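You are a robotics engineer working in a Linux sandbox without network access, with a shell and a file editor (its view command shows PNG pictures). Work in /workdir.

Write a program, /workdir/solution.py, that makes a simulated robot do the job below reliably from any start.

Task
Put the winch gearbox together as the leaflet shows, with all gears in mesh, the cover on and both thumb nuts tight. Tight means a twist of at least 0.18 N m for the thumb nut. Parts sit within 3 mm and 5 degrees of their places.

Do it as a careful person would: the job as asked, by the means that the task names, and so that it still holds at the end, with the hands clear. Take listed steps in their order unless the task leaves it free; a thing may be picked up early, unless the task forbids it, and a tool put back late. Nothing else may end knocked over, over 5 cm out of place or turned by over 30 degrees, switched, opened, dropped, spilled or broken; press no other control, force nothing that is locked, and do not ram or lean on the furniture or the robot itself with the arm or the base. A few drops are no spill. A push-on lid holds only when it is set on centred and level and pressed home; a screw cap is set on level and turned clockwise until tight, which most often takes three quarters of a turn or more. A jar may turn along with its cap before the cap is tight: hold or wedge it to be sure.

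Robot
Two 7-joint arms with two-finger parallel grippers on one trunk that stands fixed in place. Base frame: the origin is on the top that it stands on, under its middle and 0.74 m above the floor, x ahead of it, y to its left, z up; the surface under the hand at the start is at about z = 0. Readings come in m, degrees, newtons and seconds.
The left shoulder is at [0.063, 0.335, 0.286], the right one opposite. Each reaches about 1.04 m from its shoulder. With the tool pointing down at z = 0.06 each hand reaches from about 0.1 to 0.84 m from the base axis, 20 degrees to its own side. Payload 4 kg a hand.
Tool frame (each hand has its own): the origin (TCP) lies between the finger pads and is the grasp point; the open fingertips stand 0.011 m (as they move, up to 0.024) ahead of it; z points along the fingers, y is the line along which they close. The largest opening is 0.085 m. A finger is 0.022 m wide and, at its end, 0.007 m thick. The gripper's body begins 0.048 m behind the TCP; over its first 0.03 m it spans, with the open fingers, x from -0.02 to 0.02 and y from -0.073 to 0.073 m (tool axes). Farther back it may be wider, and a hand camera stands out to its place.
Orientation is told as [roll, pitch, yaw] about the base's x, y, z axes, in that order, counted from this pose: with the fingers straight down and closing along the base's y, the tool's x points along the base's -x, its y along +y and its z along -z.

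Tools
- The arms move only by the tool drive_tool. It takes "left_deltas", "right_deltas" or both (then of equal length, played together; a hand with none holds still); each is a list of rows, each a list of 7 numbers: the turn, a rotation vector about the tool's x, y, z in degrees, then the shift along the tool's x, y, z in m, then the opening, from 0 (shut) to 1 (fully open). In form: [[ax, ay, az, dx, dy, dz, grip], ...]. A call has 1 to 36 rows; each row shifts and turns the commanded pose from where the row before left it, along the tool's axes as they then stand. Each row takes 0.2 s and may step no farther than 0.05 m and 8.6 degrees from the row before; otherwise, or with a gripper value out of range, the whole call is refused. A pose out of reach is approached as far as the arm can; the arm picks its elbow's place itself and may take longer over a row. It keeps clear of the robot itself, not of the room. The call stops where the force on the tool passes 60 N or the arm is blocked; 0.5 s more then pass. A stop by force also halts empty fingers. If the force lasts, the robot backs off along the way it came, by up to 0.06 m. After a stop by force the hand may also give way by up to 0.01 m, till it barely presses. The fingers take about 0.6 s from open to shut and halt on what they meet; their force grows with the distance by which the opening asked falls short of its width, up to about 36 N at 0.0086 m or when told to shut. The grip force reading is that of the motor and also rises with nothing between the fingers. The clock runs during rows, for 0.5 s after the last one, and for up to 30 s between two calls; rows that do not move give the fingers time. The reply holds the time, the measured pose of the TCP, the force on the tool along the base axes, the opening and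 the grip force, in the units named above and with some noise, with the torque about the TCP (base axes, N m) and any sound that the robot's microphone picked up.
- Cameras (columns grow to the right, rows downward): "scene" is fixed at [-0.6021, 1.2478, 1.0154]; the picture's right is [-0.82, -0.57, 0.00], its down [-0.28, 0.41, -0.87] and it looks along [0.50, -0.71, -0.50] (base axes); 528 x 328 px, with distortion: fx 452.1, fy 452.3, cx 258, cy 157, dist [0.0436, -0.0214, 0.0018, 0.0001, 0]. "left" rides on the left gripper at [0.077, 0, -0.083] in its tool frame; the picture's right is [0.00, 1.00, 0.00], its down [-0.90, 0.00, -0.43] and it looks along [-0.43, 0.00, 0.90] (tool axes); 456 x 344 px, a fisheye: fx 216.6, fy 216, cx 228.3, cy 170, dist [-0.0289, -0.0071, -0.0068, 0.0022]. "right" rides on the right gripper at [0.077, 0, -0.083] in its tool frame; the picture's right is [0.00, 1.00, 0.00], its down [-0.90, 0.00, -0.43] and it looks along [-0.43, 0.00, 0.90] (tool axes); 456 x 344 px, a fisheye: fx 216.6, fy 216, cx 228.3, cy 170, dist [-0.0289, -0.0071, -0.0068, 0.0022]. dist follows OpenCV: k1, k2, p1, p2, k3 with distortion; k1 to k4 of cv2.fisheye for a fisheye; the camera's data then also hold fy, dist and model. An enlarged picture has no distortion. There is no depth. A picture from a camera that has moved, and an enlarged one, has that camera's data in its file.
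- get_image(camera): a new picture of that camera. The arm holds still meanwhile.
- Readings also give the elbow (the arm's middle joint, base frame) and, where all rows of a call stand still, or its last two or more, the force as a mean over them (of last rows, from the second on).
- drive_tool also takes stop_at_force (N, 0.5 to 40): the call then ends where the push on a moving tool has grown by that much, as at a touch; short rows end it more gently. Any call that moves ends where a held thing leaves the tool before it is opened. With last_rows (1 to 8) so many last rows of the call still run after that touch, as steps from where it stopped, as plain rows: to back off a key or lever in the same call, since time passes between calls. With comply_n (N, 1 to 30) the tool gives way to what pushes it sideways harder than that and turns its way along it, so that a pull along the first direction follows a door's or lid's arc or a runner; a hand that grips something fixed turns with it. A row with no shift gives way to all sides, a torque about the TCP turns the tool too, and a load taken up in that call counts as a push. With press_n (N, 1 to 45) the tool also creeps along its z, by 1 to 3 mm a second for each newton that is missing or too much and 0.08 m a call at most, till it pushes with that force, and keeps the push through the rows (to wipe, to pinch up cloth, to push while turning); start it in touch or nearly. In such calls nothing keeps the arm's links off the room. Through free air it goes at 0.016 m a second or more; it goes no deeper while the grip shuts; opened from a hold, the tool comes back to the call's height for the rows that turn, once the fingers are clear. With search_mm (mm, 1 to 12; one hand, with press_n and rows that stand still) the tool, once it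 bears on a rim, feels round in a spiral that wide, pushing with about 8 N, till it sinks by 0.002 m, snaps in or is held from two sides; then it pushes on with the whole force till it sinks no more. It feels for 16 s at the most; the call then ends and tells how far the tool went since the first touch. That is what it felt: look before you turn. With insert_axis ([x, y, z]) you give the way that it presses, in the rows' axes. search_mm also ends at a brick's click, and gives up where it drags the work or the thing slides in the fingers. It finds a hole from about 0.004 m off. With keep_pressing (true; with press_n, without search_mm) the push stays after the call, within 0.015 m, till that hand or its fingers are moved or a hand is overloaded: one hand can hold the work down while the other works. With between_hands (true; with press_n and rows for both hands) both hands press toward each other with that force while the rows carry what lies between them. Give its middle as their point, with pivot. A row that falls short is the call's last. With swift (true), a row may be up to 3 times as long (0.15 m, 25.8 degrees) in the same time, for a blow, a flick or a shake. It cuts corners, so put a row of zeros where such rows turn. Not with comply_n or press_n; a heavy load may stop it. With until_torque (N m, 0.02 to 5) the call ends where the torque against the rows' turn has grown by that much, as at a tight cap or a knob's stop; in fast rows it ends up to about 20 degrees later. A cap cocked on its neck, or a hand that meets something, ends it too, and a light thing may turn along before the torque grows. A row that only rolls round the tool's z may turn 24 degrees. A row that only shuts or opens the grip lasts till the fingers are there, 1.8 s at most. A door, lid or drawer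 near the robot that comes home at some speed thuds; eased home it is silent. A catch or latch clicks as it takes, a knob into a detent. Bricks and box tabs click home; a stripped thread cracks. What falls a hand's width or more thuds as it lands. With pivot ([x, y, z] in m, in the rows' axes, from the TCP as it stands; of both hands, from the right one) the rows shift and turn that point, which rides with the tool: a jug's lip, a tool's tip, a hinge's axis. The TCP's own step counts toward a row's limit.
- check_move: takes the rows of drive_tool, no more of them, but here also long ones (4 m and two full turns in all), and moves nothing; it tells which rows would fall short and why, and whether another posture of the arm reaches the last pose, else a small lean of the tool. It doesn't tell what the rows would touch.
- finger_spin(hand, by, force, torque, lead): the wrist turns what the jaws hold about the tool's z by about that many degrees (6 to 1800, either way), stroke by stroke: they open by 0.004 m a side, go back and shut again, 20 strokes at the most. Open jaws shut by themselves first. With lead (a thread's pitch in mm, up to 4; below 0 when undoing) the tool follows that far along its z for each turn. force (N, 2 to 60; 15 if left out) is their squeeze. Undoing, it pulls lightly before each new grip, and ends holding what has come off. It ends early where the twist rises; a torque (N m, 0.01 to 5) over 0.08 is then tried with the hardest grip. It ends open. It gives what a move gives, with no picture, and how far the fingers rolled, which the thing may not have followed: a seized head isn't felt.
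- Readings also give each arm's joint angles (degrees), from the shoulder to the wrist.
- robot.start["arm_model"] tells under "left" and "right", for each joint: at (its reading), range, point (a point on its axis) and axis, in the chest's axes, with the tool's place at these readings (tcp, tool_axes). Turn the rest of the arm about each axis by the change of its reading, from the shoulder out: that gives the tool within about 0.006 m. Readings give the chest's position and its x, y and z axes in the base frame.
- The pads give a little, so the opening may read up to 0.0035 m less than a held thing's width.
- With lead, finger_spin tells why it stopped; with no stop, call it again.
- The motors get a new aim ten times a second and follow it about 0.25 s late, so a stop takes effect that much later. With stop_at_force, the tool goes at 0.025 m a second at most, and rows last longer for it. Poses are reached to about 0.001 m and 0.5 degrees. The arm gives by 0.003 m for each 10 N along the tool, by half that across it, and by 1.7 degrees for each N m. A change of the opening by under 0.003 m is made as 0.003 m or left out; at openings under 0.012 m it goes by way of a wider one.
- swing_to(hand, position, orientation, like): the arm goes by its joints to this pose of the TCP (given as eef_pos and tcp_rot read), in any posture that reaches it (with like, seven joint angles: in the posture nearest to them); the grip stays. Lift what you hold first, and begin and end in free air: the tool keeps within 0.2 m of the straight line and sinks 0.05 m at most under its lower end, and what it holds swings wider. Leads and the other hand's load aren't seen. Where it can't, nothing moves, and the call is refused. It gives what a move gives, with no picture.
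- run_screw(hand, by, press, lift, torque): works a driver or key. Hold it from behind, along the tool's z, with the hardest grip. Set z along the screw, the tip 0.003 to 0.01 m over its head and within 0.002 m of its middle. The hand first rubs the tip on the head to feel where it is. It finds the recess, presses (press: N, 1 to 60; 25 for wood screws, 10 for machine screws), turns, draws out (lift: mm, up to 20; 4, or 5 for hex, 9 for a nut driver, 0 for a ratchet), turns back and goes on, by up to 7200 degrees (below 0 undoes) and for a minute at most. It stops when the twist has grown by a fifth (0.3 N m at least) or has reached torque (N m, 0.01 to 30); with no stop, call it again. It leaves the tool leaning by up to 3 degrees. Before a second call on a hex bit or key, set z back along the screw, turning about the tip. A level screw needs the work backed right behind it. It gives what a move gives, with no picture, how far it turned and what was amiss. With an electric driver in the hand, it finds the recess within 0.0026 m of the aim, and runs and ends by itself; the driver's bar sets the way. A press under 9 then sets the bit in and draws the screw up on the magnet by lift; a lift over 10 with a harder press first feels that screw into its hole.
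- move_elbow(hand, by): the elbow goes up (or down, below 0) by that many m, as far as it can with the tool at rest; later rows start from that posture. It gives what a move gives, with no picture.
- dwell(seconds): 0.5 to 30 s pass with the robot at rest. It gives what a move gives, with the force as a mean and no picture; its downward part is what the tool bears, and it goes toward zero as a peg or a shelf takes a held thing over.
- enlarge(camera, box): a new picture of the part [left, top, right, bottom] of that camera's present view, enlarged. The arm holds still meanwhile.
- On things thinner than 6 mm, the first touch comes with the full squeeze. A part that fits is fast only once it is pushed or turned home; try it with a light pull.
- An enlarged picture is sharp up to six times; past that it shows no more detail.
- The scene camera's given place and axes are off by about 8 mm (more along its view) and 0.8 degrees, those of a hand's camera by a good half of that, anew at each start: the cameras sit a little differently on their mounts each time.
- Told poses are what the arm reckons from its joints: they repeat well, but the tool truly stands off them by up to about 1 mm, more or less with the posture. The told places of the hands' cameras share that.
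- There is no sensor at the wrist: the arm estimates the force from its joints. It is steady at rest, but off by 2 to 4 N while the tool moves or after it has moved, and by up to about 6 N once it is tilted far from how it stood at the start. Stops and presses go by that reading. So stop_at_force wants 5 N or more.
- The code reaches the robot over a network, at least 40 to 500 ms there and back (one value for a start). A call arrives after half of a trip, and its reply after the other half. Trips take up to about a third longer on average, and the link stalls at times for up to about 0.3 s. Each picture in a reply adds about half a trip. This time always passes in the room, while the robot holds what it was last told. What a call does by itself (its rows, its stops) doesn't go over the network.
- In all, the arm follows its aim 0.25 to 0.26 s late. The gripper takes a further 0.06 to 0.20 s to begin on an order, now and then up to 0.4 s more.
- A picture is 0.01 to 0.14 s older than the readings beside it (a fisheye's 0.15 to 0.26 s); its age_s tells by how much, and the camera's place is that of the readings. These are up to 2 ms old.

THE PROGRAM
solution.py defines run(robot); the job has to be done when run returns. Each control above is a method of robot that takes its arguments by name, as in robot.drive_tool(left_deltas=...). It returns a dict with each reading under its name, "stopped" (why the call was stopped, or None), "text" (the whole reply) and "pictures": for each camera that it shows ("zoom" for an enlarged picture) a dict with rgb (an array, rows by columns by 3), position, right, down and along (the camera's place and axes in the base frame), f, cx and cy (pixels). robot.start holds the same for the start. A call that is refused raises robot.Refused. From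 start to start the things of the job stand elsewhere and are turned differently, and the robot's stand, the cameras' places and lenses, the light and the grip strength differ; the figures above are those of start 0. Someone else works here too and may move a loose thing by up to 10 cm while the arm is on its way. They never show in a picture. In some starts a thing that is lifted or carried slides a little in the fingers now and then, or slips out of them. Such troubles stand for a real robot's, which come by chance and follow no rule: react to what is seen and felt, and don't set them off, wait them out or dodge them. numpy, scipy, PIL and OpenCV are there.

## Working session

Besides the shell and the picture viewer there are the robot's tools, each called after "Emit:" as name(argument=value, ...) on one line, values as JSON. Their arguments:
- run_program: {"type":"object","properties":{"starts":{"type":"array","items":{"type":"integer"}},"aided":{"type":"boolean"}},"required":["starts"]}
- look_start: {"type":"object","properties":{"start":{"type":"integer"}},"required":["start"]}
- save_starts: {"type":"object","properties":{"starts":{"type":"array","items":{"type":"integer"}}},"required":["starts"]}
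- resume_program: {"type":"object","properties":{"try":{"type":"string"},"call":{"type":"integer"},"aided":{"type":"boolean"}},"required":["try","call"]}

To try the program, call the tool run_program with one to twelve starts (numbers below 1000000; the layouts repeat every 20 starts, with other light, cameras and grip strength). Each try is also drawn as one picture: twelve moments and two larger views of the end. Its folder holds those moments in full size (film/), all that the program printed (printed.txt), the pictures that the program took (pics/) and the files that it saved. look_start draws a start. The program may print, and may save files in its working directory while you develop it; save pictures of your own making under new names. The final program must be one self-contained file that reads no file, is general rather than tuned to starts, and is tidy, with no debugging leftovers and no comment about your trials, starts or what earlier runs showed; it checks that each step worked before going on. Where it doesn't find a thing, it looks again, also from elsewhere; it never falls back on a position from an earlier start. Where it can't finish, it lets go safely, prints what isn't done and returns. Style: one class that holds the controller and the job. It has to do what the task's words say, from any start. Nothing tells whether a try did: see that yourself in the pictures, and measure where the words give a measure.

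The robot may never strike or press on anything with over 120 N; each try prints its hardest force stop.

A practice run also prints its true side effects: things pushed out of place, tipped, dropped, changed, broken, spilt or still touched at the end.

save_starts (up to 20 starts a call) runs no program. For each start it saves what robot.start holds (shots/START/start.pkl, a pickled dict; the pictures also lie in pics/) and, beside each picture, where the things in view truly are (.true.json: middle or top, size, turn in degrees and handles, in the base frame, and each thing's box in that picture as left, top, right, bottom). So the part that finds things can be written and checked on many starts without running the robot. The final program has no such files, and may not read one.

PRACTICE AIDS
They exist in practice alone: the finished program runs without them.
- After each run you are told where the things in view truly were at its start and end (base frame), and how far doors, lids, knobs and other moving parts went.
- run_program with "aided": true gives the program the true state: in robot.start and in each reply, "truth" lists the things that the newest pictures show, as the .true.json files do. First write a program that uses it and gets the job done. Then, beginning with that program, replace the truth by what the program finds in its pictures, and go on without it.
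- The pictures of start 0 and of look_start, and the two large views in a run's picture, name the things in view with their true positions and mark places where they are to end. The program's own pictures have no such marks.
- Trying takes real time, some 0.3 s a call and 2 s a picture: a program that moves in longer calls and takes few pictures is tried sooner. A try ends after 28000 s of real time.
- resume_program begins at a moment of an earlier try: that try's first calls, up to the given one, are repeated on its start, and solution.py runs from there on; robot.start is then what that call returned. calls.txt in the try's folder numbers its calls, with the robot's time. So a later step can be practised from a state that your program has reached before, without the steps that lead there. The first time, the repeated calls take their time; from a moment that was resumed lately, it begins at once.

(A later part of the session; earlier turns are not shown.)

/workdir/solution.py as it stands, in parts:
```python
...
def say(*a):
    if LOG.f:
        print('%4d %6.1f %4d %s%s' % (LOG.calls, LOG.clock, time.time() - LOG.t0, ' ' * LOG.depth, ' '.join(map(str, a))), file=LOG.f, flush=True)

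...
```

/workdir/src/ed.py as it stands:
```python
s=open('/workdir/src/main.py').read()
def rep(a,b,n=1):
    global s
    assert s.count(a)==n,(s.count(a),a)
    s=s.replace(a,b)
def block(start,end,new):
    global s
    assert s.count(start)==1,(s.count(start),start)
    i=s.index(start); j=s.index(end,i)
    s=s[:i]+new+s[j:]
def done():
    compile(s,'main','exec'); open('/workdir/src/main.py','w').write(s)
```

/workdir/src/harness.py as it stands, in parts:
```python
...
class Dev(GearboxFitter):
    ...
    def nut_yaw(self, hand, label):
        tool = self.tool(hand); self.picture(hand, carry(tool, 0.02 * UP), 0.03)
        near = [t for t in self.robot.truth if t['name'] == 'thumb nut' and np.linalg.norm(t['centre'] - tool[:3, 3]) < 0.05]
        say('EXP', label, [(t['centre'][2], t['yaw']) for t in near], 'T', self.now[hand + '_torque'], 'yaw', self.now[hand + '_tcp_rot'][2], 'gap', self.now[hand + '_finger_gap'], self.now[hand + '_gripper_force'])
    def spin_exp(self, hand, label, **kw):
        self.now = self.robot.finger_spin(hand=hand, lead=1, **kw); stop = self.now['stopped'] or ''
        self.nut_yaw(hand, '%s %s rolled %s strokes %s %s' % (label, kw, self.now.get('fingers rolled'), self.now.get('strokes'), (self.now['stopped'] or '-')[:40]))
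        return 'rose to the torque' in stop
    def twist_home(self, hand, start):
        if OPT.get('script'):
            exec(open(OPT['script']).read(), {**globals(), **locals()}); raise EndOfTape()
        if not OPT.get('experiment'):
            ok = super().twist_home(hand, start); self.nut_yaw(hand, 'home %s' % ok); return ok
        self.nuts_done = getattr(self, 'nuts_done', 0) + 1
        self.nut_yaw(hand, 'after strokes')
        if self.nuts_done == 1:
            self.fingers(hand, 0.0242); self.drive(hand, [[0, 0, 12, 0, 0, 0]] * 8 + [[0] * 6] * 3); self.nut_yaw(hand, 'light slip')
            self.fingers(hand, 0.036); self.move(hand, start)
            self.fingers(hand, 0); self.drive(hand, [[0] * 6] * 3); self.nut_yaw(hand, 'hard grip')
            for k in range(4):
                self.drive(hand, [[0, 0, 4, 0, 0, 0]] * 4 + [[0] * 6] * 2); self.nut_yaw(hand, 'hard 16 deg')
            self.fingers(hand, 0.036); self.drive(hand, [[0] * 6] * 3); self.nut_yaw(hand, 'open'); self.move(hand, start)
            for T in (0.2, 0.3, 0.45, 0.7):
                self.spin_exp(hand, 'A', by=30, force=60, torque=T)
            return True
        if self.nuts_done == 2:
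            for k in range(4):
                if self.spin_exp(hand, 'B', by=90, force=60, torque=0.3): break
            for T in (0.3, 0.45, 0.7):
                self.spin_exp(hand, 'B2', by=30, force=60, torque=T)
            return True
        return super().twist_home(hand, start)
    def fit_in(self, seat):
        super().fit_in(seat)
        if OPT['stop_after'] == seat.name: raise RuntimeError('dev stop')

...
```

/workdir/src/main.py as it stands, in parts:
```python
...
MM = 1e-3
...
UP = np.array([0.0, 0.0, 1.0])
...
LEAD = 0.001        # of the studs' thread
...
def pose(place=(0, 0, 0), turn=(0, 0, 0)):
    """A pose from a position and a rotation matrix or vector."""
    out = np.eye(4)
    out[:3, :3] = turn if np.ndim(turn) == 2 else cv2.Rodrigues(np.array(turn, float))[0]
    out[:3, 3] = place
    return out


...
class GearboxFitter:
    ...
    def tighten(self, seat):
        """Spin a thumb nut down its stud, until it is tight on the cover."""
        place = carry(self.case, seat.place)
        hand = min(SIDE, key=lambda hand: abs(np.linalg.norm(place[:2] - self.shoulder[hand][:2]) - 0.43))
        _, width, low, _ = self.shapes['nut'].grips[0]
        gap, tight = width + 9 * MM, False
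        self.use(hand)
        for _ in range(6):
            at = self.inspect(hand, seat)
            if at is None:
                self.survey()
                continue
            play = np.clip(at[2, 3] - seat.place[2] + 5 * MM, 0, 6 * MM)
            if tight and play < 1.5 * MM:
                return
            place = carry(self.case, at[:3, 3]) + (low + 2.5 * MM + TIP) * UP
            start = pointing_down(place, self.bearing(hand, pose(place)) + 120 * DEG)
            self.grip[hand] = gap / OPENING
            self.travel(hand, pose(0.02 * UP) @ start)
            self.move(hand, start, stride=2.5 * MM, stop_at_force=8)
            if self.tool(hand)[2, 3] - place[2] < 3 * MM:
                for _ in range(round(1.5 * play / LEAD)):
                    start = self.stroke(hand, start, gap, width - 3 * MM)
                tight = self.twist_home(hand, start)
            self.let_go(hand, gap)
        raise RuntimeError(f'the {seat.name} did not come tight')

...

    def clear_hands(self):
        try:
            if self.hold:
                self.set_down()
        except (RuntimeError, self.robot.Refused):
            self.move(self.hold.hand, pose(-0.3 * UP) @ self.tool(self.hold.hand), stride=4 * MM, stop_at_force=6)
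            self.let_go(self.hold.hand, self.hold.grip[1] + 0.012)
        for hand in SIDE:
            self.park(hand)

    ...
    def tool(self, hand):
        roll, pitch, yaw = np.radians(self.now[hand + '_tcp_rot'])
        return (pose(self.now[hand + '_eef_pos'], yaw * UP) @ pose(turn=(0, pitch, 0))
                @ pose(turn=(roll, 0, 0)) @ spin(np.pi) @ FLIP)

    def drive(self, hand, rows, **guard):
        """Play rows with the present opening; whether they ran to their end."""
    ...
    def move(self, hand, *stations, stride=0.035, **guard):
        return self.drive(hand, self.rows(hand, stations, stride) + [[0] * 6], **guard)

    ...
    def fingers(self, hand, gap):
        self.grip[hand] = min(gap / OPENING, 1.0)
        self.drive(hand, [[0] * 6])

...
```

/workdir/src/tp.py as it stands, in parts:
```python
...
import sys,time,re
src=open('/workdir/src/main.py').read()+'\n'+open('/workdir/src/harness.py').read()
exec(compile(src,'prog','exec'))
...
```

```bash
cd /workdir/runs; grep "EXP\|stopped\|END" 022_start66/log.txt | cut -c1-200
```

```text
 123  203.8 2348   - drive_ l 14 {'stop_at_force': 8} [0.2916, 0.4117, 0.0844] F [1.5, -0.5, 4.2] gap 0.037 0.1 stopped in row 3 (left hand): the force on the tool changed by as much as was asked; the
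 228  364.3 2362   - drive_ l 16 {'stop_at_force': 10} [0.3418, 0.0769, 0.1124] F [0.5, 1.0, 2.2] gap 0.0264 24.1 stopped in row 15 (left hand): the force on the tool changed by as much as was asked; 
 272  462.9 2458   EXP begin [(0.084, -86.0)] T [-0.09, 0.27, 0.06] yaw -103.1 gap 0.0363 0.0
 275  496.5 2524   EXP hard slip 48 [(0.083, -95.0)] T [0.04, -0.04, 0.22] yaw -150.4 gap 0.0267 22.9
 279  502.6 2582   EXP before push z 0.1093 F [3.1, -1.3, 2.4] T [-0.15, 0.16, -0.04] grip 24.0
 280  503.6 2598   EXP pushed 2 mm z 0.1093 F [2.2, -1.6, 5.8] T [-0.15, 0.24, -0.04] grip 23.9
 281  504.6 2614   EXP pushed 4 mm z 0.1092 F [1.3, -1.0, 10.7] T [-0.14, 0.31, -0.04] grip 23.5
 282  505.6 2629   EXP pushed 6 mm z 0.1091 F [0.3, -0.4, 15.5] T [-0.13, 0.29, -0.08] grip 23.5
 283  506.6 2644   EXP pushed 8 mm z 0.1066 F [0.2, -0.6, 14.1] T [-0.06, 0.25, 0.05] grip 23.8
 284  507.7 2661   EXP pushed 10 mm z 0.1055 F [0.7, -0.3, 13.8] T [-0.14, 0.29, -0.02] grip 24.0
 285  508.7 2680   EXP pushed 12 mm z 0.1020 F [1.0, -0.2, 11.6] T [-0.13, 0.33, 0.09] grip 23.4
 286  510.3 2708   EXP rest z 0.1018 F [1.2, -0.3, 11.9] T [-0.17, 0.36, 0.13] grip 23.9
 288  512.7 2725   EXP open z 0.1017 F [1.0, -0.3, 0.4] T [-0.11, 0.33, 0.21] grip 0.2
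 290  513.9 2730   EXP after push [(0.083, -94.0)] T [-0.09, 0.41, -0.1] yaw -102.4 gap 0.0363 0.0
 292  516.4 2736   EXP over gap 0.0215 z 0.1161 F [2.7, 1.6, 1.9] T [-0.48, 0.57, -0.12] grip 0.2
 293  519.9 2791   EXP pressed 20 z 0.1143 F [0.7, 0.9, 16.7] T [0.05, 0.5, -0.14] grip 1.9
 294  520.7 2805   - drive_ l 8 {'press_n': 20} [0.3427, 0.0768, 0.1148] F [1.0, -0.9, 1.0] gap 0.0208 0.2 stopped in row 1 (left hand): the held thing left the tool; the commanded pose is now the mea
 294  520.7 2805   EXP turned z 0.1148 F [1.0, -0.9, 1.0] T [-0.04, 0.32, -0.04] grip 0.2
 296  522.0 2816   EXP top press gap 0.021 N 20 [] T [-0.21, -0.15, -0.11] yaw -102.8 gap 0.0208 0.2
 299  525.4 2827   EXP over gap 0.0208 z 0.1159 F [1.0, -1.3, 1.2] T [-0.02, 0.32, 0.13] grip 0.1
 300  528.9 2889   EXP pressed 32 z 0.1149 F [0.5, 0.1, 26.6] T [-0.13, 0.1, -0.05] grip 0.1
 301  531.0 2931   EXP turned z 0.1148 F [-4.4, -3.4, 33.9] T [0.15, 0.64, 0.25] grip 3.7
 302  532.3 2955   - drive_ l 4  [0.3411, 0.0759, 0.1149] F [0.6, -1.8, 2.2] gap 0.0211 0.0 stopped in row 3 (left hand): the held thing left the tool; the commanded pose is now the measured one 
 303  532.3 2958   EXP top press gap 0.021 N 32 [(0.083, -102.0)] T [0.21, 0.02, 0.0] yaw -134.4 gap 0.0211 0.0
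 306  536.4 2982   EXP over gap 0.0211 z 0.1163 F [0.6, -1.9, 1.8] T [0.11, 0.15, 0.04] grip 0.0
 307  540.1 3061   EXP pressed 45 z 0.1066 F [-11.5, -1.3, 27.0] T [0.26, 0.37, 0.14] grip 18.3
 308  541.3 3087   - drive_ l 8 {'press_n': 45} [0.3388, 0.079, 0.0955] F [5.8, 1.7, 2.9] gap 0.0449 11.9 stopped in row 4 (left hand): the held thing left the tool; the commanded pose is now the meas
 308  541.3 3087   EXP turned z 0.0955 F [5.8, 1.7, 2.9] T [-0.08, -0.06, 0.03] grip 11.9
 310  543.2 3137   EXP top press gap 0.021 N 45 [(0.083, -102.0)] T [0.07, 0.15, 0.07] yaw -109.4 gap 0.0208 0.5
 313  546.7 3160   EXP over gap 0.0158 z 0.1167 F [-0.2, -0.2, 0.5] T [-0.04, 0.13, 0.17] grip 0.1
 314  549.7 3227   EXP pressed 45 z 0.1149 F [-4.1, 1.8, 45.2] T [0.21, 0.78, -0.05] grip 6.9
 315  552.5 3287   EXP turned z 0.1152 F [-7.0, 0.9, 43.2] T [-0.04, 0.59, 0.21] grip 7.6
 317  554.4 3315   EXP top press gap 0.016 N 45 [(0.083, -107.0)] T [-0.22, 0.35, -0.01] yaw -134.6 gap 0.0165 0.0
 320  558.5 3329   EXP over gap 0.0231 z 0.1163 F [1.3, -1.0, 2.1] T [0.08, 0.18, 0.16] grip 0.1
 321  561.5 3385   EXP pressed 45 z 0.0828 F [-7.2, 2.5, 12.7] T [-0.16, 0.64, 0.04] grip 4.8
 322  563.7 3445   EXP turned z 0.0588 F [-1.9, 18.8, 44.1] T [-0.18, 0.17, 1.28] grip 0.1
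 324  565.1 3483   EXP top press gap 0.0235 N 45 [(0.083, -107.0)] T [0.16, 0.06, 0.47] yaw -133.1 gap 0.0693 1.5
 325  567.0 3521 END real 3521 s cpu 46 s mem 223 MB {'drive_tool': 1046, 'swing_to': 0, 'enlarge': 113, 'check_move': 0}
```

```bash
cd /workdir/src; cat > x1.py <<'E'
def note(label):
    say('EXP', label, np.round(self.tool(hand)[:3, 3], 4), 'F', self.now[hand + '_wrist_force'], 'T', self.now[hand + '_torque'], 'grip', self.now[hand + '_gripper_force'], self.now[hand + '_finger_gap'])
still = [[0] * 6]
self.spin_exp(hand, 'FS', by=90, force=60, torque=0.2)
for gap, press, off in ((0, 25, 0), (0, 35, 0), (0, 45, 0), (0, 40, 2.5), (0.012, 40, 0)):
    over = pose((off * MM, 0, 0.0115)) @ start
    self.move(hand, pose(0.012 * UP) @ self.tool(hand), pose(0.004 * UP) @ over); self.fingers(hand, gap); self.move(hand, over); note('over')
    self.drive(hand, still * 8 + [[0, 0, 6, 0, 0, 0]] * 10, press_n=press); note('turned')
    self.drive(hand, [[0, 0, 0, 0, 0, -0.005]] * 5); note('up'); self.fingers(hand, 0.036); self.nut_yaw(hand, 'top press gap %s N %s off %s' % (gap, press, off))
self.move(hand, pose(0.02 * UP) @ start, start, stride=0.004)
for k in range(5):
    self.spin_exp(hand, 'FS', by=30, force=60, torque=0.2)
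E
```

```text
(no output)
```

Emit:
resume_program(try="021_start66", call=271, aided=true)

```text
start 66: the program ran to its end; ended at 632 s after 48 calls; force stops 0; side effects: none; picture: runs/023_start66/film.png
truly, at the start (base frame, m): ring gear middle [0.357, 0.2, 0.02], turned -76.0 degrees; sun gear middle [0.191, 0.231, 0.026], turned -21.0 degrees; planet gear middle [0.291, 0.384, 0.021], turned -97.0 degrees; planet gear middle [0.369, 0.337, 0.026], turned -131.0 degrees; planet gear middle [0.221, 0.076, 0.026], turned -2.0 degrees; gear cover middle [0.35, -0.293, 0.029], turned -3.0 degrees; thumb nut middle [0.128, -0.172, 0.008], turned 163.0 degrees; thumb nut middle [0.192, -0.023, 0.02], turned -109.0 degrees; winch gear case middle [0.342, 0.0, 0.051], turned -90.0 degrees; winch leaflet middle [0.576, 0.033, 0.133], turned -93.0 degrees; winch board middle [0.312, 0.0, 0.006], turned -90.0 degrees; ignition coil box middle [0.302, 0.475, 0.028], turned -84.0 degrees; disc sander plug middle [0.8, 0.142, 0.2], turned 180.0 degrees
truly, at the end (base frame, m): ring gear middle [0.342, 0.0, 0.048], turned -103.0 degrees; gear cover middle [0.343, 0.0, 0.074], turned -90.0 degrees; thumb nut middle [0.128, -0.172, 0.008], turned 163.0 degrees; thumb nut middle [0.342, 0.077, 0.083], turned -109.0 degrees; winch gear case middle [0.342, 0.0, 0.051], turned -90.0 degrees; winch board middle [0.312, 0.0, 0.006], turned -90.0 degrees; winch leaflet middle [0.576, 0.033, 0.133], turned -93.0 degrees; red tape gun middle [0.315, -0.475, 0.029], turned 0.0 degrees; ignition coil box middle [0.304, 0.475, 0.028], turned -82.0 degrees; brake cylinder middle [0.202, 0.47, 0.023], turned -102.0 degrees
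dev time limit
```

```bash
cd /workdir/runs; grep "EXP\|stopped\|END" 023_start66/log.txt | tail -n +3 | cut -c1-200
```

```text
 272  505.8  304   - finger l 0 {'lead': 1, 'by': 90, 'force': 60, 'torque': 0.2} [0.3423, 0.0784, 0.1066] F [-0.7, -2.3, 0.2] gap 0.0396 0.1 fingers rolled: 1.0 | strokes: 2 | stopped: the twist at t
 273  505.8  307   EXP FS {'by': 90, 'force': 60, 'torque': 0.2} rolled 1.0 strokes 2 the twist at the wrist rose to the torqu [(0.083, -94.0)] T [0.27, 0.05, 0.04] yaw -111.3 gap 0.0396 0.1
 276  510.1  324   EXP over [0.3411 0.0779 0.1182] F [0.8, 0.2, 0.7] T [-0.12, 0.16, 0.17] grip 19.9 0.0
 277  514.3  417   EXP turned [0.3422 0.0773 0.1147] F [-1.8, 0.0, 23.6] T [0.04, 0.44, 0.05] grip 14.1 0.0
 278  515.9  446   EXP up [0.3414 0.0772 0.1306] F [0.0, 1.3, 1.3] T [-0.33, 0.1, -0.05] grip 20.0 0.0
 280  517.0  453   EXP top press gap 0 N 25 off 0 [(0.083, -97.0)] T [-0.33, 0.09, -0.05] yaw -162.9 gap 0.036 0.1
 283  522.8  476   EXP over [0.3415 0.0773 0.1184] F [2.0, -0.3, 1.1] T [-0.15, 0.38, 0.04] grip 19.1 0.0
 284  527.0  572   EXP turned [0.3418 0.0771 0.1147] F [-4.6, 1.8, 33.9] T [0.27, 0.35, 0.24] grip 14.1 0.0
 285  528.5  601   EXP up [0.3409 0.0777 0.1266] F [0.9, -1.0, 0.4] T [0.11, 0.34, -0.04] grip 19.4 0.0
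 287  529.7  607   EXP top press gap 0 N 35 off 0 [(0.083, -102.0)] T [0.09, 0.36, -0.01] yaw -162.5 gap 0.036 0.1
 290  535.3  628   EXP over [0.3413 0.0778 0.1177] F [0.9, -0.8, 0.0] T [0.11, 0.19, 0.25] grip 19.2 0.0
 291  539.5  722   EXP turned [0.3418 0.0778 0.1149] F [-7.6, 6.1, 41.2] T [-0.13, 0.05, 0.38] grip 13.8 0.0
 292  541.0  757   EXP up [0.3409 0.0784 0.1225] F [1.6, 0.4, 1.0] T [-0.22, 0.28, -0.03] grip 19.2 0.0
 294  542.2  764   EXP top press gap 0 N 45 off 0 [(0.083, -105.0)] T [-0.22, 0.27, -0.05] yaw -162.6 gap 0.036 0.1
 297  547.8  784   EXP over [0.3434 0.0777 0.1178] F [1.3, -0.9, 1.4] T [0.03, 0.18, 0.04] grip 19.5 0.0
 298  551.9  881   EXP turned [0.3443 0.0775 0.1148] F [-6.7, 3.8, 39.0] T [0.04, 0.42, 0.33] grip 14.0 0.0
 299  553.5  917   EXP up [0.3439 0.0774 0.1244] F [-1.9, 0.1, -0.5] T [-0.1, -0.18, -0.08] grip 19.4 0.0
 301  554.7  925   EXP top press gap 0 N 40 off 2.5 [(0.083, -107.0)] T [-0.09, -0.18, -0.08] yaw -162.8 gap 0.036 0.0
 304  560.2  948   EXP over [0.3417 0.0783 0.1184] F [0.7, -0.3, -0.4] T [-0.08, 0.12, 0.13] grip 0.0 0.0119
 305  564.4 1049   EXP turned [0.342  0.076  0.1151] F [-6.3, -1.0, 40.8] T [0.19, 0.32, 0.3] grip 0.5 0.0125
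 306  566.0 1080   EXP up [0.3422 0.0778 0.1244] F [-1.3, 0.6, 0.6] T [-0.32, -0.11, -0.07] grip 0.1 0.0116
 308  567.2 1087   EXP top press gap 0.012 N 40 off 0 [(0.083, -108.0)] T [-0.42, -0.09, -0.04] yaw -162.6 gap 0.0356 0.0
 310  585.3 1349   - finger l 0 {'lead': 1, 'by': 30, 'force': 60, 'torque': 0.2} [0.3421, 0.0771, 0.1061] F [0.0, -0.1, 1.5] gap 0.0403 0.0 fingers rolled: 18.0 | strokes: 2 | stopped: the twist at t
 311  585.3 1351   EXP FS {'by': 30, 'force': 60, 'torque': 0.2} rolled 18.0 strokes 2 the twist at the wrist rose to the torqu [(0.083, -109.0)] T [-0.14, 0.15, -0.01] yaw -125.0 gap 0.0403 0.0
 312  598.0 1556   - finger l 0 {'lead': 1, 'by': 30, 'force': 60, 'torque': 0.2} [0.3419, 0.0769, 0.1059] F [0.9, -0.6, 1.3] gap 0.0396 0.1 fingers rolled: 1.0 | strokes: 2 | stopped: the twist at th
 313  598.0 1558   EXP FS {'by': 30, 'force': 60, 'torque': 0.2} rolled 1.0 strokes 2 the twist at the wrist rose to the torqu [(0.083, -109.0)] T [-0.05, 0.21, 0.07] yaw -125.7 gap 0.0396 0.1
 315  612.3 1803   EXP FS {'by': 30, 'force': 60, 'torque': 0.2} rolled 30.0 strokes 2 - [(0.083, -109.0)] T [-0.14, 0.53, 0.11] yaw -156.1 gap 0.0396 0.0
 317  618.5 1908   EXP FS {'by': 30, 'force': 60, 'torque': 0.2} rolled 30.0 strokes 1 - [(0.083, -109.0)] T [-0.05, 0.1, -0.03] yaw 173.9 gap 0.0396 0.1
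 318  631.4 2113   - finger l 0 {'lead': 1, 'by': 30, 'force': 60, 'torque': 0.2} [0.3426, 0.0771, 0.1051] F [2.1, -0.3, 0.3] gap 0.0396 0.0 fingers rolled: 1.0 | strokes: 2 | stopped: the twist at th
 319  631.4 2116   EXP FS {'by': 30, 'force': 60, 'torque': 0.2} rolled 1.0 strokes 2 the twist at the wrist rose to the torqu [(0.083, -109.0)] T [-0.15, 0.35, 0.04] yaw 173.2 gap 0.0396 0.0
 319  631.4 2116 END real 2116 s cpu 43 s mem 224 MB {'drive_tool': 786, 'swing_to': 0, 'enlarge': 27, 'check_move': 0, 'finger_spin': 1254}
```

```bash
cd /workdir/src; cat > e3.py <<'E'
from ed import *
rep("""            play = np.clip(at[2, 3] - seat.place[2] + 5 * MM, 0, 6 * MM)
            if tight and play < 1.5 * MM:
""","""            play = np.clip(at[2, 3] - seat.place[2] + 6 * MM, 0, 6 * MM)
            if tight and play < 2.5 * MM:
""")
rep("tight = self.twist_home(hand, start)","tight = self.twist_home(hand) and self.press_round(hand, start)")
block("    def twist_home(","    def clear_hands(",'''    def twist_home(self, hand):
        """Turn the nut on in the hardest grip; whether it has twice withstood the twist that is asked."""
        withstood = 0
        for _ in range(9):
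            self.now = self.robot.finger_spin(hand=hand, by=90, force=60, lead=LEAD / MM, torque=0.2)
            withstood += 'rose to the torque' in (self.now['stopped'] or '')
            if withstood == 2:
                return True
        return False

    def press_round(self, hand, start):
        """Turn the nut with the shut fingertips pressed on its top, which bites better than a weak grip."""
        self.move(hand, pose(0.013 * UP) @ start)
        self.fingers(hand, 0)
        turned = self.drive(hand, [[0] * 6] * 8 + [[0, 0, 6, 0, 0, 0]] * 12, press_n=40)
        pressed = self.now[hand + '_wrist_force'][2] > 30
        self.drive(hand, [[0, 0, 0, 0, 0, -5 * MM]] * 5)
        return turned and pressed

''')
done()
E
python3 e3.py; python3 - <<'E'
s=open('/workdir/src/harness.py').read()
i=s.index("    def spin_exp("); j=s.index("    def fit_in(self, seat):\n        super")
s=s[:i]+'''    def twist_home(self, hand):
        ok = super().twist_home(hand); self.nut_yaw(hand, 'home %s' % ok); return ok
    def press_round(self, hand, start):
        ok = super().press_round(hand, start); self.fingers(hand, 0.036); self.nut_yaw(hand, 'pressed %s' % ok); return ok
'''+s[j:]
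open('/workdir/src/harness.py','w').write(s)
E
cd ../runs; awk '/> fit_in planet gear 3/{f=1} f{print}' 021_start65/log.txt | grep -v "loose \|> choose\|find_case\|> let_go\|> come_over\|  hold\| case \[.*board" | cut -c1-4,17-175 | head -90
```

```text
 242 > fit_in planet gear 3
 242  > survey
 263   best list_large cover [0.3522 -0.0629 0.0115 h110.5 t2.8] s0.36 TRUE d[11.0, 214.1, -0.6] dyaw -38.5 tilt 0
 263   best list_large cover [0.2904 0.3821 0.0129 h87.6 t8.2] s0.24 TRUE d[-49.3, 660.0, 0.6] dyaw -61.4 tilt 0
 263   best list_large cover [0.0563 0.3176 0.0077 h134.1 t6.0] s0.33 TRUE d[-284.2, 595.4, -4.5] dyaw -14.9 tilt 0
 263   best list_large cover [0.3423 -0.2767 0.0051 h149.5 t3.6] s0.86 TRUE d[-0.4, -0.5, -7.0] dyaw 0.5 tilt 0
 263   best list_large cover [0.3526 -0.5259 0.0058 h173.9 t5.2] s0.40 TRUE d[12.1, -248.6, -6.3] dyaw 24.9 tilt 0
 263   best list_large cover [0.3393 -0.0390 0.0092 h88.1 t2.8] s0.42 TRUE d[-3.5, 238.1, -2.9] dyaw -60.9 tilt 0
 263  > examine right planet[0.4077 -0.3176 0.0450 h12.4 t4.1] s0.25
 267   best examine planet [0.3991 -0.3213 0.0260 h11.5 t26.9] s0.12 TRUE d[29.1, -270.6, -16.0] dyaw 10.5 tilt 0
 267   best examine planet [0.3929 -0.3433 0.0761 h13.2 t89.3] s0.14 TRUE d[13.4, -280.2, 22.3] dyaw -11.8 tilt 0
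 267   best examine planet [0.3916 -0.3191 0.0820 h18.8 t110.1] s0.15 TRUE d[22.2, -279.9, 23.4] dyaw -6.2 tilt 0
 267   best examine sun [0.4036 -0.3271 0.0579 h22.0 t87.5] s0.21 TRUE d[276.8, -133.7, 44.5] dyaw -6.0 tilt 0
 267   best examine sun [0.3920 -0.3165 0.0761 h-0.3 t108.4] s0.14 TRUE d[264.6, -145.5, 57.8] dyaw 1.7 tilt 0
 267   best examine nut [0.4293 -0.3066 0.0798 h0.9 t74.3] s0.26 TRUE d[244.1, 18.8, 61.8] dyaw 140.9 tilt 0
 267   best examine nut [0.4135 -0.3156 0.0456 az-114.5 t46.7] s0.25 TRUE d[230.8, 6.6, 20.5] dyaw 136.3 tilt 0
 267  < examine False
 267  > examine right planet[0.2860 -0.2589 0.0465 h13.2 t33.2] s0.20
 271   best examine planet [0.2929 -0.2365 0.0256 h16.6 t28.7] s0.11 TRUE d[-89.0, -189.1, -16.6] dyaw -8.4 tilt 0
 271   best examine planet [0.2939 -0.2675 0.0351 h10.7 t73.2] s0.21 TRUE d[-94.6, -220.8, -15.0] dyaw 9.7 tilt 0
 271   best examine planet [0.2914 -0.2769 0.0792 h3.3 t107.9] s0.16 TRUE d[-72.4, -223.0, 21.0] dyaw 2.3 tilt 0
 271   best examine sun [0.2977 -0.2744 0.0306 h24.4 t76.6] s0.19 TRUE d[150.6, -91.3, 19.7] dyaw -3.6 tilt 0
 271   best examine sun [0.2695 -0.2664 0.0426 h19.8 t108.4] s0.19 TRUE d[148.2, -86.6, 24.4] dyaw -8.2 tilt 0
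 271   best examine nut [0.2829 -0.2324 0.0302 h0.1 t40.6] s0.32 TRUE d[103.0, 88.1, 15.9] dyaw 140.1 tilt 0
 271   best examine nut [0.2789 -0.2385 0.0446 az-153.4 t12.0] s0.32 TRUE d[102.1, 87.5, 17.2] dyaw -170.0 tilt 0
 271  < examine False
 271  > examine right planet[0.3552 -0.0301 0.0466 h17.0 t25.5] s0.16
 275   best examine planet [0.3762 -0.0515 0.0412 h24.8 t0.7] s0.70 TRUE d[0.1, -1.5, 0.7] dyaw -0.2 tilt 0
 275   best examine planet [0.3762 -0.0515 0.0412 h24.8 t0.7] s0.70 TRUE d[0.1, -1.5, 0.7] dyaw -0.2 tilt 0
 275   best examine planet [0.3782 -0.0514 0.0613 az142.8 t34.1] s0.20 TRUE d[-5.2, 0.2, -3.9] dyaw 11.7 tilt 0
 275   best examine sun [0.3729 -0.0540 0.0462 h22.1 t12.4] s0.28 TRUE d[241.0, 130.0, 45.4] dyaw -5.9 tilt 0
 275   best examine sun [0.3764 -0.0504 0.0675 az-101.8 t17.0] s0.25 TRUE d[238.8, 130.1, 40.6] dyaw -0.3 tilt 0
 275   best examine nut [0.3683 -0.0523 0.0411 h0.8 t36.3] s0.39 TRUE d[239.5, 190.3, 39.1] dyaw 63.8 tilt 0
 275   best examine nut [0.3760 -0.0528 0.0551 az-152.8 t25.1] s0.40 TRUE d[240.1, 189.9, 40.4] dyaw 83.4 tilt 0
 275  < examine False
 276  > examine left planet[0.3120 0.3546 0.0016 h17.2 t35.2] s0.18
 280   best examine planet [0.3110 0.3578 0.0156 h4.5 t12.7] s0.17 TRUE d[1.6, 2.4, 8.8] dyaw 0.5 tilt 116
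 280   best examine planet [0.3127 0.3584 0.0208 h7.5 t70.0] s0.44 TRUE d[0.3, -8.3, 5.5] dyaw 3.5 tilt 116
 280   best examine planet [0.3122 0.3436 0.0263 h11.8 t107.7] s0.36 TRUE d[0.8, 2.5, 2.2] dyaw 7.8 tilt 116
 280   best examine sun [0.3171 0.3597 0.0258 h6.9 t71.2] s0.36 TRUE d[182.8, 528.9, 16.2] dyaw 8.9 tilt 0
 280   best examine sun [0.3155 0.3428 0.0244 h18.5 t113.0] s0.31 TRUE d[182.3, 537.2, 5.2] dyaw -9.5 tilt 0
 280   best examine nut [0.3296 0.3511 0.0278 h0.1 t91.2] s0.33 TRUE d[189.1, 595.0, 19.7] dyaw 63.1 tilt 0
 280   best examine nut [0.3127 0.3587 0.0268 h3.9 t107.4] s0.33 TRUE d[186.7, 601.7, 16.6] dyaw 66.9 tilt 0
 280  < examine False
 280  > survey
 301   best list_large cover [0.3485 -0.0685 0.0095 h107.9 t3.0] s0.34 TRUE d[7.2, 209.0, -2.6] dyaw -41.1 tilt 0
 301   best list_large cover [0.2883 0.3783 0.0077 h95.1 t5.6] s0.21 TRUE d[-55.2, 654.5, -4.4] dyaw -53.9 tilt 0
 301   best list_large cover [0.5080 0.1062 0.0064 h129.0 t2.7] s0.22 TRUE d[165.6, 382.5, -5.7] dyaw -20.0 tilt 0
 301   best list_large cover [0.3429 -0.2793 0.0139 h149.8 t3.8] s0.89 TRUE d[0.5, -1.3, 1.7] dyaw 0.8 tilt 0
 301   best list_large cover [0.3530 -0.0433 0.0079 h76.6 t8.0] s0.32 TRUE d[13.4, 234.2, -4.4] dyaw -72.4 tilt 0
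 301   best list_large cover [0.3627 -0.5144 0.0082 h157.4 t2.9] s0.33 TRUE d[19.9, -237.3, -4.0] dyaw 8.4 tilt 0
 301  > examine right planet[0.4075 -0.3133 0.0449 h16.2 t4.8] s0.24
 305   best examine planet [0.4125 -0.3072 0.0287 h11.7 t3.1] s0.12 TRUE d[36.3, -257.9, -11.8] dyaw 10.7 tilt 0
 305   best examine planet [0.4330 -0.2969 0.0489 h1.8 t74.1] s0.16 TRUE d[44.0, -246.1, -1.3] dyaw 0.8 tilt 0
 305   best examine planet [0.3909 -0.3182 0.0808 h21.1 t109.7] s0.15 TRUE d[21.8, -278.8, 22.2] dyaw -3.9 tilt 0
 305   best examine sun [0.4151 -0.3018 0.0464 h-3.7 t73.8] s0.20 TRUE d[278.0, -132.4, 36.1] dyaw -1.7 tilt 0
 305   best examine sun [0.4118 -0.3155 0.0606 h2.5 t107.6] s0.16 TRUE d[282.9, -121.7, 42.5] dyaw 4.5 tilt 0
 305   best examine nut [0.4200 -0.2960 0.0384 h-1.3 t73.4] s0.33 TRUE d[234.9, 29.7, 20.6] dyaw 138.7 tilt 0
 305   best examine nut [0.4059 -0.2933 0.0422 h-3.5 t99.3] s0.24 TRUE d[235.1, 29.8, 21.0] dyaw 136.5 tilt 0
 305  < examine False
 305  > examine right planet[0.2970 -0.2357 0.0466 h-1.0 t28.7] s0.20
 309   best examine planet [0.3045 -0.2393 0.0654 h-2.5 t28.7] s0.12 TRUE d[-75.0, -194.8, 23.2] dyaw -3.5 tilt 0
 309   best examine planet [0.2889 -0.2478 0.0368 h8.5 t73.5] s0.18 TRUE d[-98.6, -203.6, -13.3] dyaw 7.5 tilt 0
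 309   best examine planet [0.2876 -0.2375 0.0719 h8.5 t107.4] s0.15 TRUE d[-82.6, -176.0, 13.9] dyaw 7.5 tilt 0
 309   best examine sun [0.2782 -0.2481 0.0547 h26.8 t90.3] s0.20 TRUE d[151.0, -54.4, 40.6] dyaw -1.2 tilt 0
 309   best examine sun [0.3023 -0.2166 0.0435 h30.0 t108.0] s0.16 TRUE d[175.3, -45.4, 25.3] dyaw 2.0 tilt 0
 309   best examine nut [0.2834 -0.2318 0.0317 h-0.0 t43.7] s0.29 TRUE d[103.4, 88.4, 17.1] dyaw 140.0 tilt 0
 309   best examine nut [0.2790 -0.2386 0.0464 az-153.2 t14.6] s0.28 TRUE d[102.5, 87.5, 19.2] dyaw -173.0 tilt 0
 309  < examine False
 309  > examine right planet[0.2889 -0.0410 0.0467 h15.8 t23.8] s0.17
 313   best examine planet [0.3086 -0.0201 0.0372 h14.2 t24.3] s0.14 TRUE d[-21.6, -1.0, -4.5] dyaw 11.2 tilt 0
 313   best examine planet [0.3022 -0.0495 0.0690 h11.0 t71.8] s0.22 TRUE d[-35.3, -31.1, 19.3] dyaw 8.0 tilt 0
 313   best examine planet [0.2829 -0.0564 0.0616 h-0.8 t109.6] s0.22 TRUE d[-29.4, -34.2, 3.0] dyaw -3.8 tilt 0
 313   best examine sun [0.3041 -0.0527 0.0713 h22.4 t72.6] s0.25 TRUE d[157.4, 127.2, 61.3] dyaw -5.6 tilt 0
 313   best examine sun [0.2826 -0.0584 0.0602 h22.3 t109.5] s0.28 TRUE d[161.2, 124.8, 41.7] dyaw -5.7 tilt 0
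 313   best examine nut [0.2930 -0.0527 0.0743 h0.8 t71.9] s0.33 TRUE d[153.1, 189.7, 68.6] dyaw 63.8 tilt 0
 313   best examine nut [0.2843 -0.0544 0.0648 h-1.2 t107.9] s0.38 TRUE d[158.4, 189.9, 54.5] dyaw 61.8 tilt 0
 313  < examine False
 313  > examine right planet[0.3501 -0.0368 0.0466 h19.1 t32.9] s0.16
 317   best examine planet [0.3254 -0.0220 0.0407 h2.7 t0.4] s0.76 TRUE d[0.3, -1.0, 0.2] dyaw -0.3 tilt 0
 317   best examine planet [0.3254 -0.0220 0.0407 h2.7 t0.4] s0.76 TRUE d[0.3, -1.0, 0.2] dyaw -0.3 tilt 0
 317   best examine planet [0.3244 -0.0218 0.0527 az52.5 t34.0] s0.25 TRUE d[2.1, -7.9, -12.5] dyaw 9.7 tilt 0
 317   best examine sun [0.3333 -0.0252 0.0400 h8.1 t15.0] s0.30 TRUE d[196.3, 158.5, 39.0] dyaw 10.1 tilt 0
 317   best examine sun [0.3245 -0.0258 0.0543 az-156.5 t12.4] s0.25 TRUE d[193.4, 156.8, 27.1] dyaw 2.5 tilt 0
 317   best examine nut [0.3327 -0.0271 0.0489 h-0.4 t36.9] s0.37 TRUE d[195.6, 218.8, 46.9] dyaw 62.6 tilt 0
 317   best examine nut [0.3261 -0.0213 0.0644 az51.9 t29.5] s0.33 TRUE d[194.8, 219.5, 49.8] dyaw 66.9 tilt 0
 317  < examine False
 317  > examine right planet[0.4600 -0.6159 0.0017 h2.0 t32.7] s0.26
 321   best examine planet [0.4601 -0.5949 -0.0142 h0.1 t26.7] s0.07 TRUE d[84.1, -550.9, -56.2] dyaw -0.9 tilt 0
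 321   best examine planet [0.4359 -0.6051 0.0263 h12.0 t72.0] s0.14 TRUE d[65.5, -543.6, -23.5] dyaw 11.0 tilt 0
```

```bash
cd /workdir/runs; f=021_start65/log.txt; awk '/> fit_in planet gear 1/{f=1} f{print} /> fit_in planet gear 3/{exit}' $f | grep  "> fit_in\|> examine\|< examine\|> pick_up\|< pick_up\|stopped\|loose planet\|> survey\|< choose\|> set_down\|TRAVEL\|best pick_up" | cut -c1-4,17-200 | head -50; echo ....; awk '$1>=322' $f | grep -v "best list_large\|best examine [sn]\|loose [cns]\|> choose\|find_case\|> let_go" | cut -c1-4,17-190 | tail -42
```

```text
  67 > fit_in planet gear 1
  68  > examine right planet[0.2043 -0.0107 0.0117 h17.1 t1.7] s0.58
  72  < examine True
  72  > pick_up right planet[0.2029 -0.0105 0.0120 h-6.6 t0.0] s0.81
  73   < choose opt c0.0 [0.2029 -0.0105 0.0535 az63.4 t0.0]
  75   best pick_up planet [0.1978 -0.0116 0.0120 h-5.5 t0.0] s0.04 TRUE d[-15.2, -70.6, -0.5] dyaw -11.5 tilt 0
  75   > survey
  96    loose planet[0.2155 0.0627 0.0118 h5.3 t1.3] s0.60 TRUE d[1.3, -1.0, -0.7] dyaw -0.7 tilt 0
  96    loose planet[0.3124 0.3116 0.0121 h16.6 t1.5] s0.57 TRUE d[1.3, -1.7, -0.4] dyaw -1.4 tilt 0
  96    loose planet[0.4146 0.3163 0.0119 h18.2 t2.3] s0.50 TRUE d[1.5, -2.2, -0.6] dyaw 0.2 tilt 0
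  96  < pick_up False
  96  > examine left planet[0.2155 0.0627 0.0118 h5.3 t1.3] s0.60
 100  < examine True
 100  > pick_up left planet[0.2144 0.0642 0.0120 h5.4 t0.0] s0.77
 101   < choose opt c0.0 [0.2144 0.0642 0.0535 az-64.6 t0.0]
 103   best pick_up planet [0.2147 0.0653 0.0122 h5.2 t0.0] s0.85 TRUE d[0.7, 1.3, -0.3] dyaw -0.8 tilt 0
 107  < pick_up True
 108   < choose opt c0.0 [0.3761 -0.0517 0.0812 az-43.7 t0.6]
 120 > fit_in planet gear 2
 120  > examine left planet[0.3124 0.3116 0.0121 h16.6 t1.5] s0.57
 124  < examine True
 124  > pick_up left planet[0.3118 0.3129 0.0120 h17.7 t0.0] s0.73
 125   < choose opt c0.0 [0.3118 0.3129 0.0535 az-2.3 t0.0]
 127   best pick_up planet [0.3114 0.3133 0.0123 h17.6 t0.0] s0.84 TRUE d[0.4, 0.3, -0.2] dyaw -0.4 tilt 0
 130   - drive_ l 13  [0.3107, 0.3138, 0.1046] F [-1.6, 1.9, 0.2] gap 0.0 31.3 stopped in row 7 (left hand): the held thing left the tool; the commanded pose is now the measured one 
 130   > survey
 151    loose planet[0.4150 0.3187 0.0001 h17.0 t1.5] s0.57 TRUE d[2.2, 0.0, -12.4] dyaw -1.0 tilt 0
 151    loose planet[0.4603 -0.5958 0.0001 h16.6 t4.7] s0.21 TRUE d[83.7, -544.8, -40.4] dyaw -8.4 tilt 0
 151    loose planet[0.3057 0.3646 0.0015 h15.4 t32.2] s0.19 TRUE d[0.8, 9.3, -7.1] dyaw 11.4 tilt 116
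 151    loose planet[0.4085 -0.3103 0.0449 h5.1 t5.5] s0.25 TRUE d[31.3, -259.8, 4.4] dyaw 4.1 tilt 0
 151    loose planet[0.2943 -0.2335 0.0466 h18.7 t24.3] s0.20 TRUE d[-86.5, -186.3, 4.9] dyaw -6.3 tilt 0
 151    loose planet[0.3932 -0.0258 0.0450 h1.5 t4.0] s0.17 TRUE d[17.4, 23.3, 4.4] dyaw 0.5 tilt 0
 151  < pick_up False
 151  > examine right planet[0.4085 -0.3103 0.0449 h5.1 t5.5] s0.25
 155  < examine False
 155  > examine right planet[0.2943 -0.2335 0.0466 h18.7 t24.3] s0.20
 159  < examine False
 159  > examine right planet[0.3932 -0.0258 0.0450 h1.5 t4.0] s0.17
 163  < examine False
 164  > examine left planet[0.4150 0.3187 0.0001 h17.0 t1.5] s0.57
 168  < examine True
 168  > pick_up left planet[0.4136 0.3189 0.0120 h18.2 t0.0] s0.83
 169   < choose opt c0.0 [0.4136 0.3189 0.0535 az-1.8 t0.0]
 171   best pick_up planet [0.4131 0.3193 0.0124 h18.1 t0.0] s0.86 TRUE d[0.1, 0.3, -0.1] dyaw 0.1 tilt 0
 175  < pick_up True
 176   < choose opt c0.0 [0.3260 -0.0232 0.0812 az-42.1 t1.3]
 177    - drive_ l 17  [0.3393, 0.0309, 0.1509] F [1.5, 1.1, 0.8] gap 0.0 31.9 heard: thud | stopped in row 12 (left hand): the held thing left the tool; the commanded pose is now the meas
 177    TRAVEL FAILED left [0.3260 -0.0232 0.1412 az-42.1 t1.3] at [0.3393 0.0309 0.1509 az-35.6 t1.1] [50.0, 24.0, 3.0, 107.0, 0.0, 48.0, -12.0]
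 185  > survey
 206   loose planet[0.3524 0.0777 0.0119 h-0.2 t1.0] s0.52 TRUE d[0.5, -3.0, -0.6] dyaw 2.8 tilt 0
....
 331   - drive_ l 1  [0.3113, 0.3394, 0.0377] F [1.8, -1.3, -1.7] gap 0.0413 39.6  
 333   best in_hand planet [0.3124 0.3557 0.1329 h8.7 t66.2] s0.48 TRUE d[1.4, -10.6, 6.3] dyaw 4.7 tilt 117
 333   hold [-4.7 -1.1 23.7] lean [ 0.1 32.9] h 89.7
 333  < pick_up True
 333  > set_down
 334   < choose opt c3.1 [0.3866 0.2032 0.0395 az30.3 t30.0]
 336   best in_hand planet [0.3937 0.2084 0.0515 h119.7 t4.0] s0.53 TRUE d[-0.6, -0.0, 11.9] dyaw -0.3 tilt 180
 336   hold [-4.4 -0.3 24. ] lean [-0.6 33.9] h 89.8
 337   - drive_ l 20 {'stop_at_force': 8} [0.3867, 0.2041, 0.0471] F [-2.1, 2.2, 1.4] gap 0.0413 39.7 stopped in row 16 (left hand): the force on the tool changed by as much as w
 339   < choose opt c2.9 [0.3527 0.1175 0.0397 az-89.8 t30.0]
 341   best in_hand planet [0.3539 0.1103 0.0513 h0.5 t4.0] s0.61 TRUE d[0.9, 1.4, 11.8] dyaw -0.5 tilt 179
 341   hold [-4.8 -1.  23.8] lean [-0.6 34. ] h 89.9
 342   - drive_ l 20 {'stop_at_force': 8} [0.3531, 0.1179, 0.047] F [-0.9, -0.2, 0.5] gap 0.0413 39.6 stopped in row 17 (left hand): the force on the tool changed by as much as w
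 344   < choose opt c3.5 [0.2564 0.1167 0.0397 az-119.9 t30.0]
 346   best in_hand planet [0.2539 0.1090 0.0520 h-29.6 t4.1] s0.60 TRUE d[1.5, 0.2, 11.4] dyaw -0.6 tilt 180
 346   hold [-4.9 -1.  23.8] lean [-0.5 33.9] h 89.9
 347   - drive_ l 20 {'stop_at_force': 8} [0.2569, 0.1169, 0.0471] F [-0.9, -2.5, 1.1] gap 0.0413 40.2 stopped in row 17 (left hand): the force on the tool changed by as much as 
 349   < choose opt c4.9 [0.2118 -0.0628 0.0397 az-89.9 t30.0]
 351   best in_hand planet [0.2130 -0.0704 0.0518 h-0.2 t4.3] s0.61 TRUE d[0.9, 0.6, 11.2] dyaw -0.2 tilt 180
 351   hold [-5.2 -1.2 23.8] lean [-0.3 34.4] h 89.8
 352   - drive_ l 20 {'stop_at_force': 8} [0.2123, -0.0629, 0.0467] F [0.1, 2.7, 2.5] gap 0.0413 40.4 stopped in row 17 (left hand): the force on the tool changed by as much as w
 353 > clear_hands
 353  > set_down
 354   < choose opt c3.3 [0.3319 0.1169 0.0396 az-89.8 t30.0]
 356   best in_hand planet [0.3331 0.1090 0.0510 h0.2 t4.2] s0.61 TRUE d[1.2, 1.0, 12.5] dyaw -0.8 tilt 180
 356   hold [-4.6 -1.5 23.7] lean [-0.1 34.1] h 89.7
 357   - drive_ l 20 {'stop_at_force': 8} [0.3323, 0.1168, 0.0469] F [0.3, 0.9, 1.8] gap 0.0413 39.7 stopped in row 16 (left hand): the force on the tool changed by as much as wa
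 359   < choose opt c2.8 [0.3865 0.2025 0.0395 az30.3 t30.0]
 361   best in_hand planet [0.3944 0.2072 0.0514 h119.6 t3.6] s0.54 TRUE d[0.1, -0.2, 11.9] dyaw -0.4 tilt 180
 361   hold [-3.9 -0.3 23.8] lean [-0.7 33.6] h 89.8
 362   - drive_ l 20 {'stop_at_force': 8} [0.3875, 0.202, 0.0468] F [-1.4, -0.4, 1.4] gap 0.0413 40.0 stopped in row 16 (left hand): the force on the tool changed by as much as w
 364   < choose opt c5.5 [0.4080 0.0962 0.0398 az-59.8 t30.0]
 366   best in_hand planet [0.4136 0.0896 0.0523 h30.5 t3.8] s0.61 TRUE d[0.9, 0.7, 11.8] dyaw -0.5 tilt 179
 366   hold [-4.4 -1.2 23.5] lean [-0.1 33.9] h 89.7
 367   - drive_ l 20 {'stop_at_force': 8} [0.4079, 0.0963, 0.047] F [-1.6, 1.0, 1.3] gap 0.0413 39.8 stopped in row 17 (left hand): the force on the tool changed by as much as wa
 369   < choose opt c5.3 [0.2118 -0.0626 0.0395 az-89.7 t30.0]
 371   best in_hand planet [0.2127 -0.0692 0.0513 h-0.0 t4.6] s0.60 TRUE d[0.8, 0.7, 11.7] dyaw -0.0 tilt 180
 371   hold [-4.8 -1.3 23.8] lean [-0.2 34.4] h 89.8
 372   - drive_ l 20 {'stop_at_force': 8} [0.2116, -0.0623, 0.0468] F [-0.3, 1.3, 3.0] gap 0.0413 39.8 stopped in row 18 (left hand): the force on the tool changed by as much as 
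 374  - drive_ l 36 {'stop_at_force': 6} [0.2114, -0.0618, 0.047] F [0.2, 1.6, 3.1] gap 0.0413 40.2 stopped in row 28 (left hand): the force on the tool changed by as much as was
 378  - swing_ l 0 {'position': [0.33, 0.53, 0.33], 'orientation': [0, 0, 180], 'like': [-13, 4, 25, 98, 0, 78, 38]} [0.3296, 0.53, 0.3304] F [-0.8, -0.7, 2.5] gap 0.0524 0.0  [-
 378 END real 3052 s cpu 270 s mem 226 MB {'drive_tool': 2254, 'swing_to': 38, 'enlarge': 402, 'check_move': 64}
```

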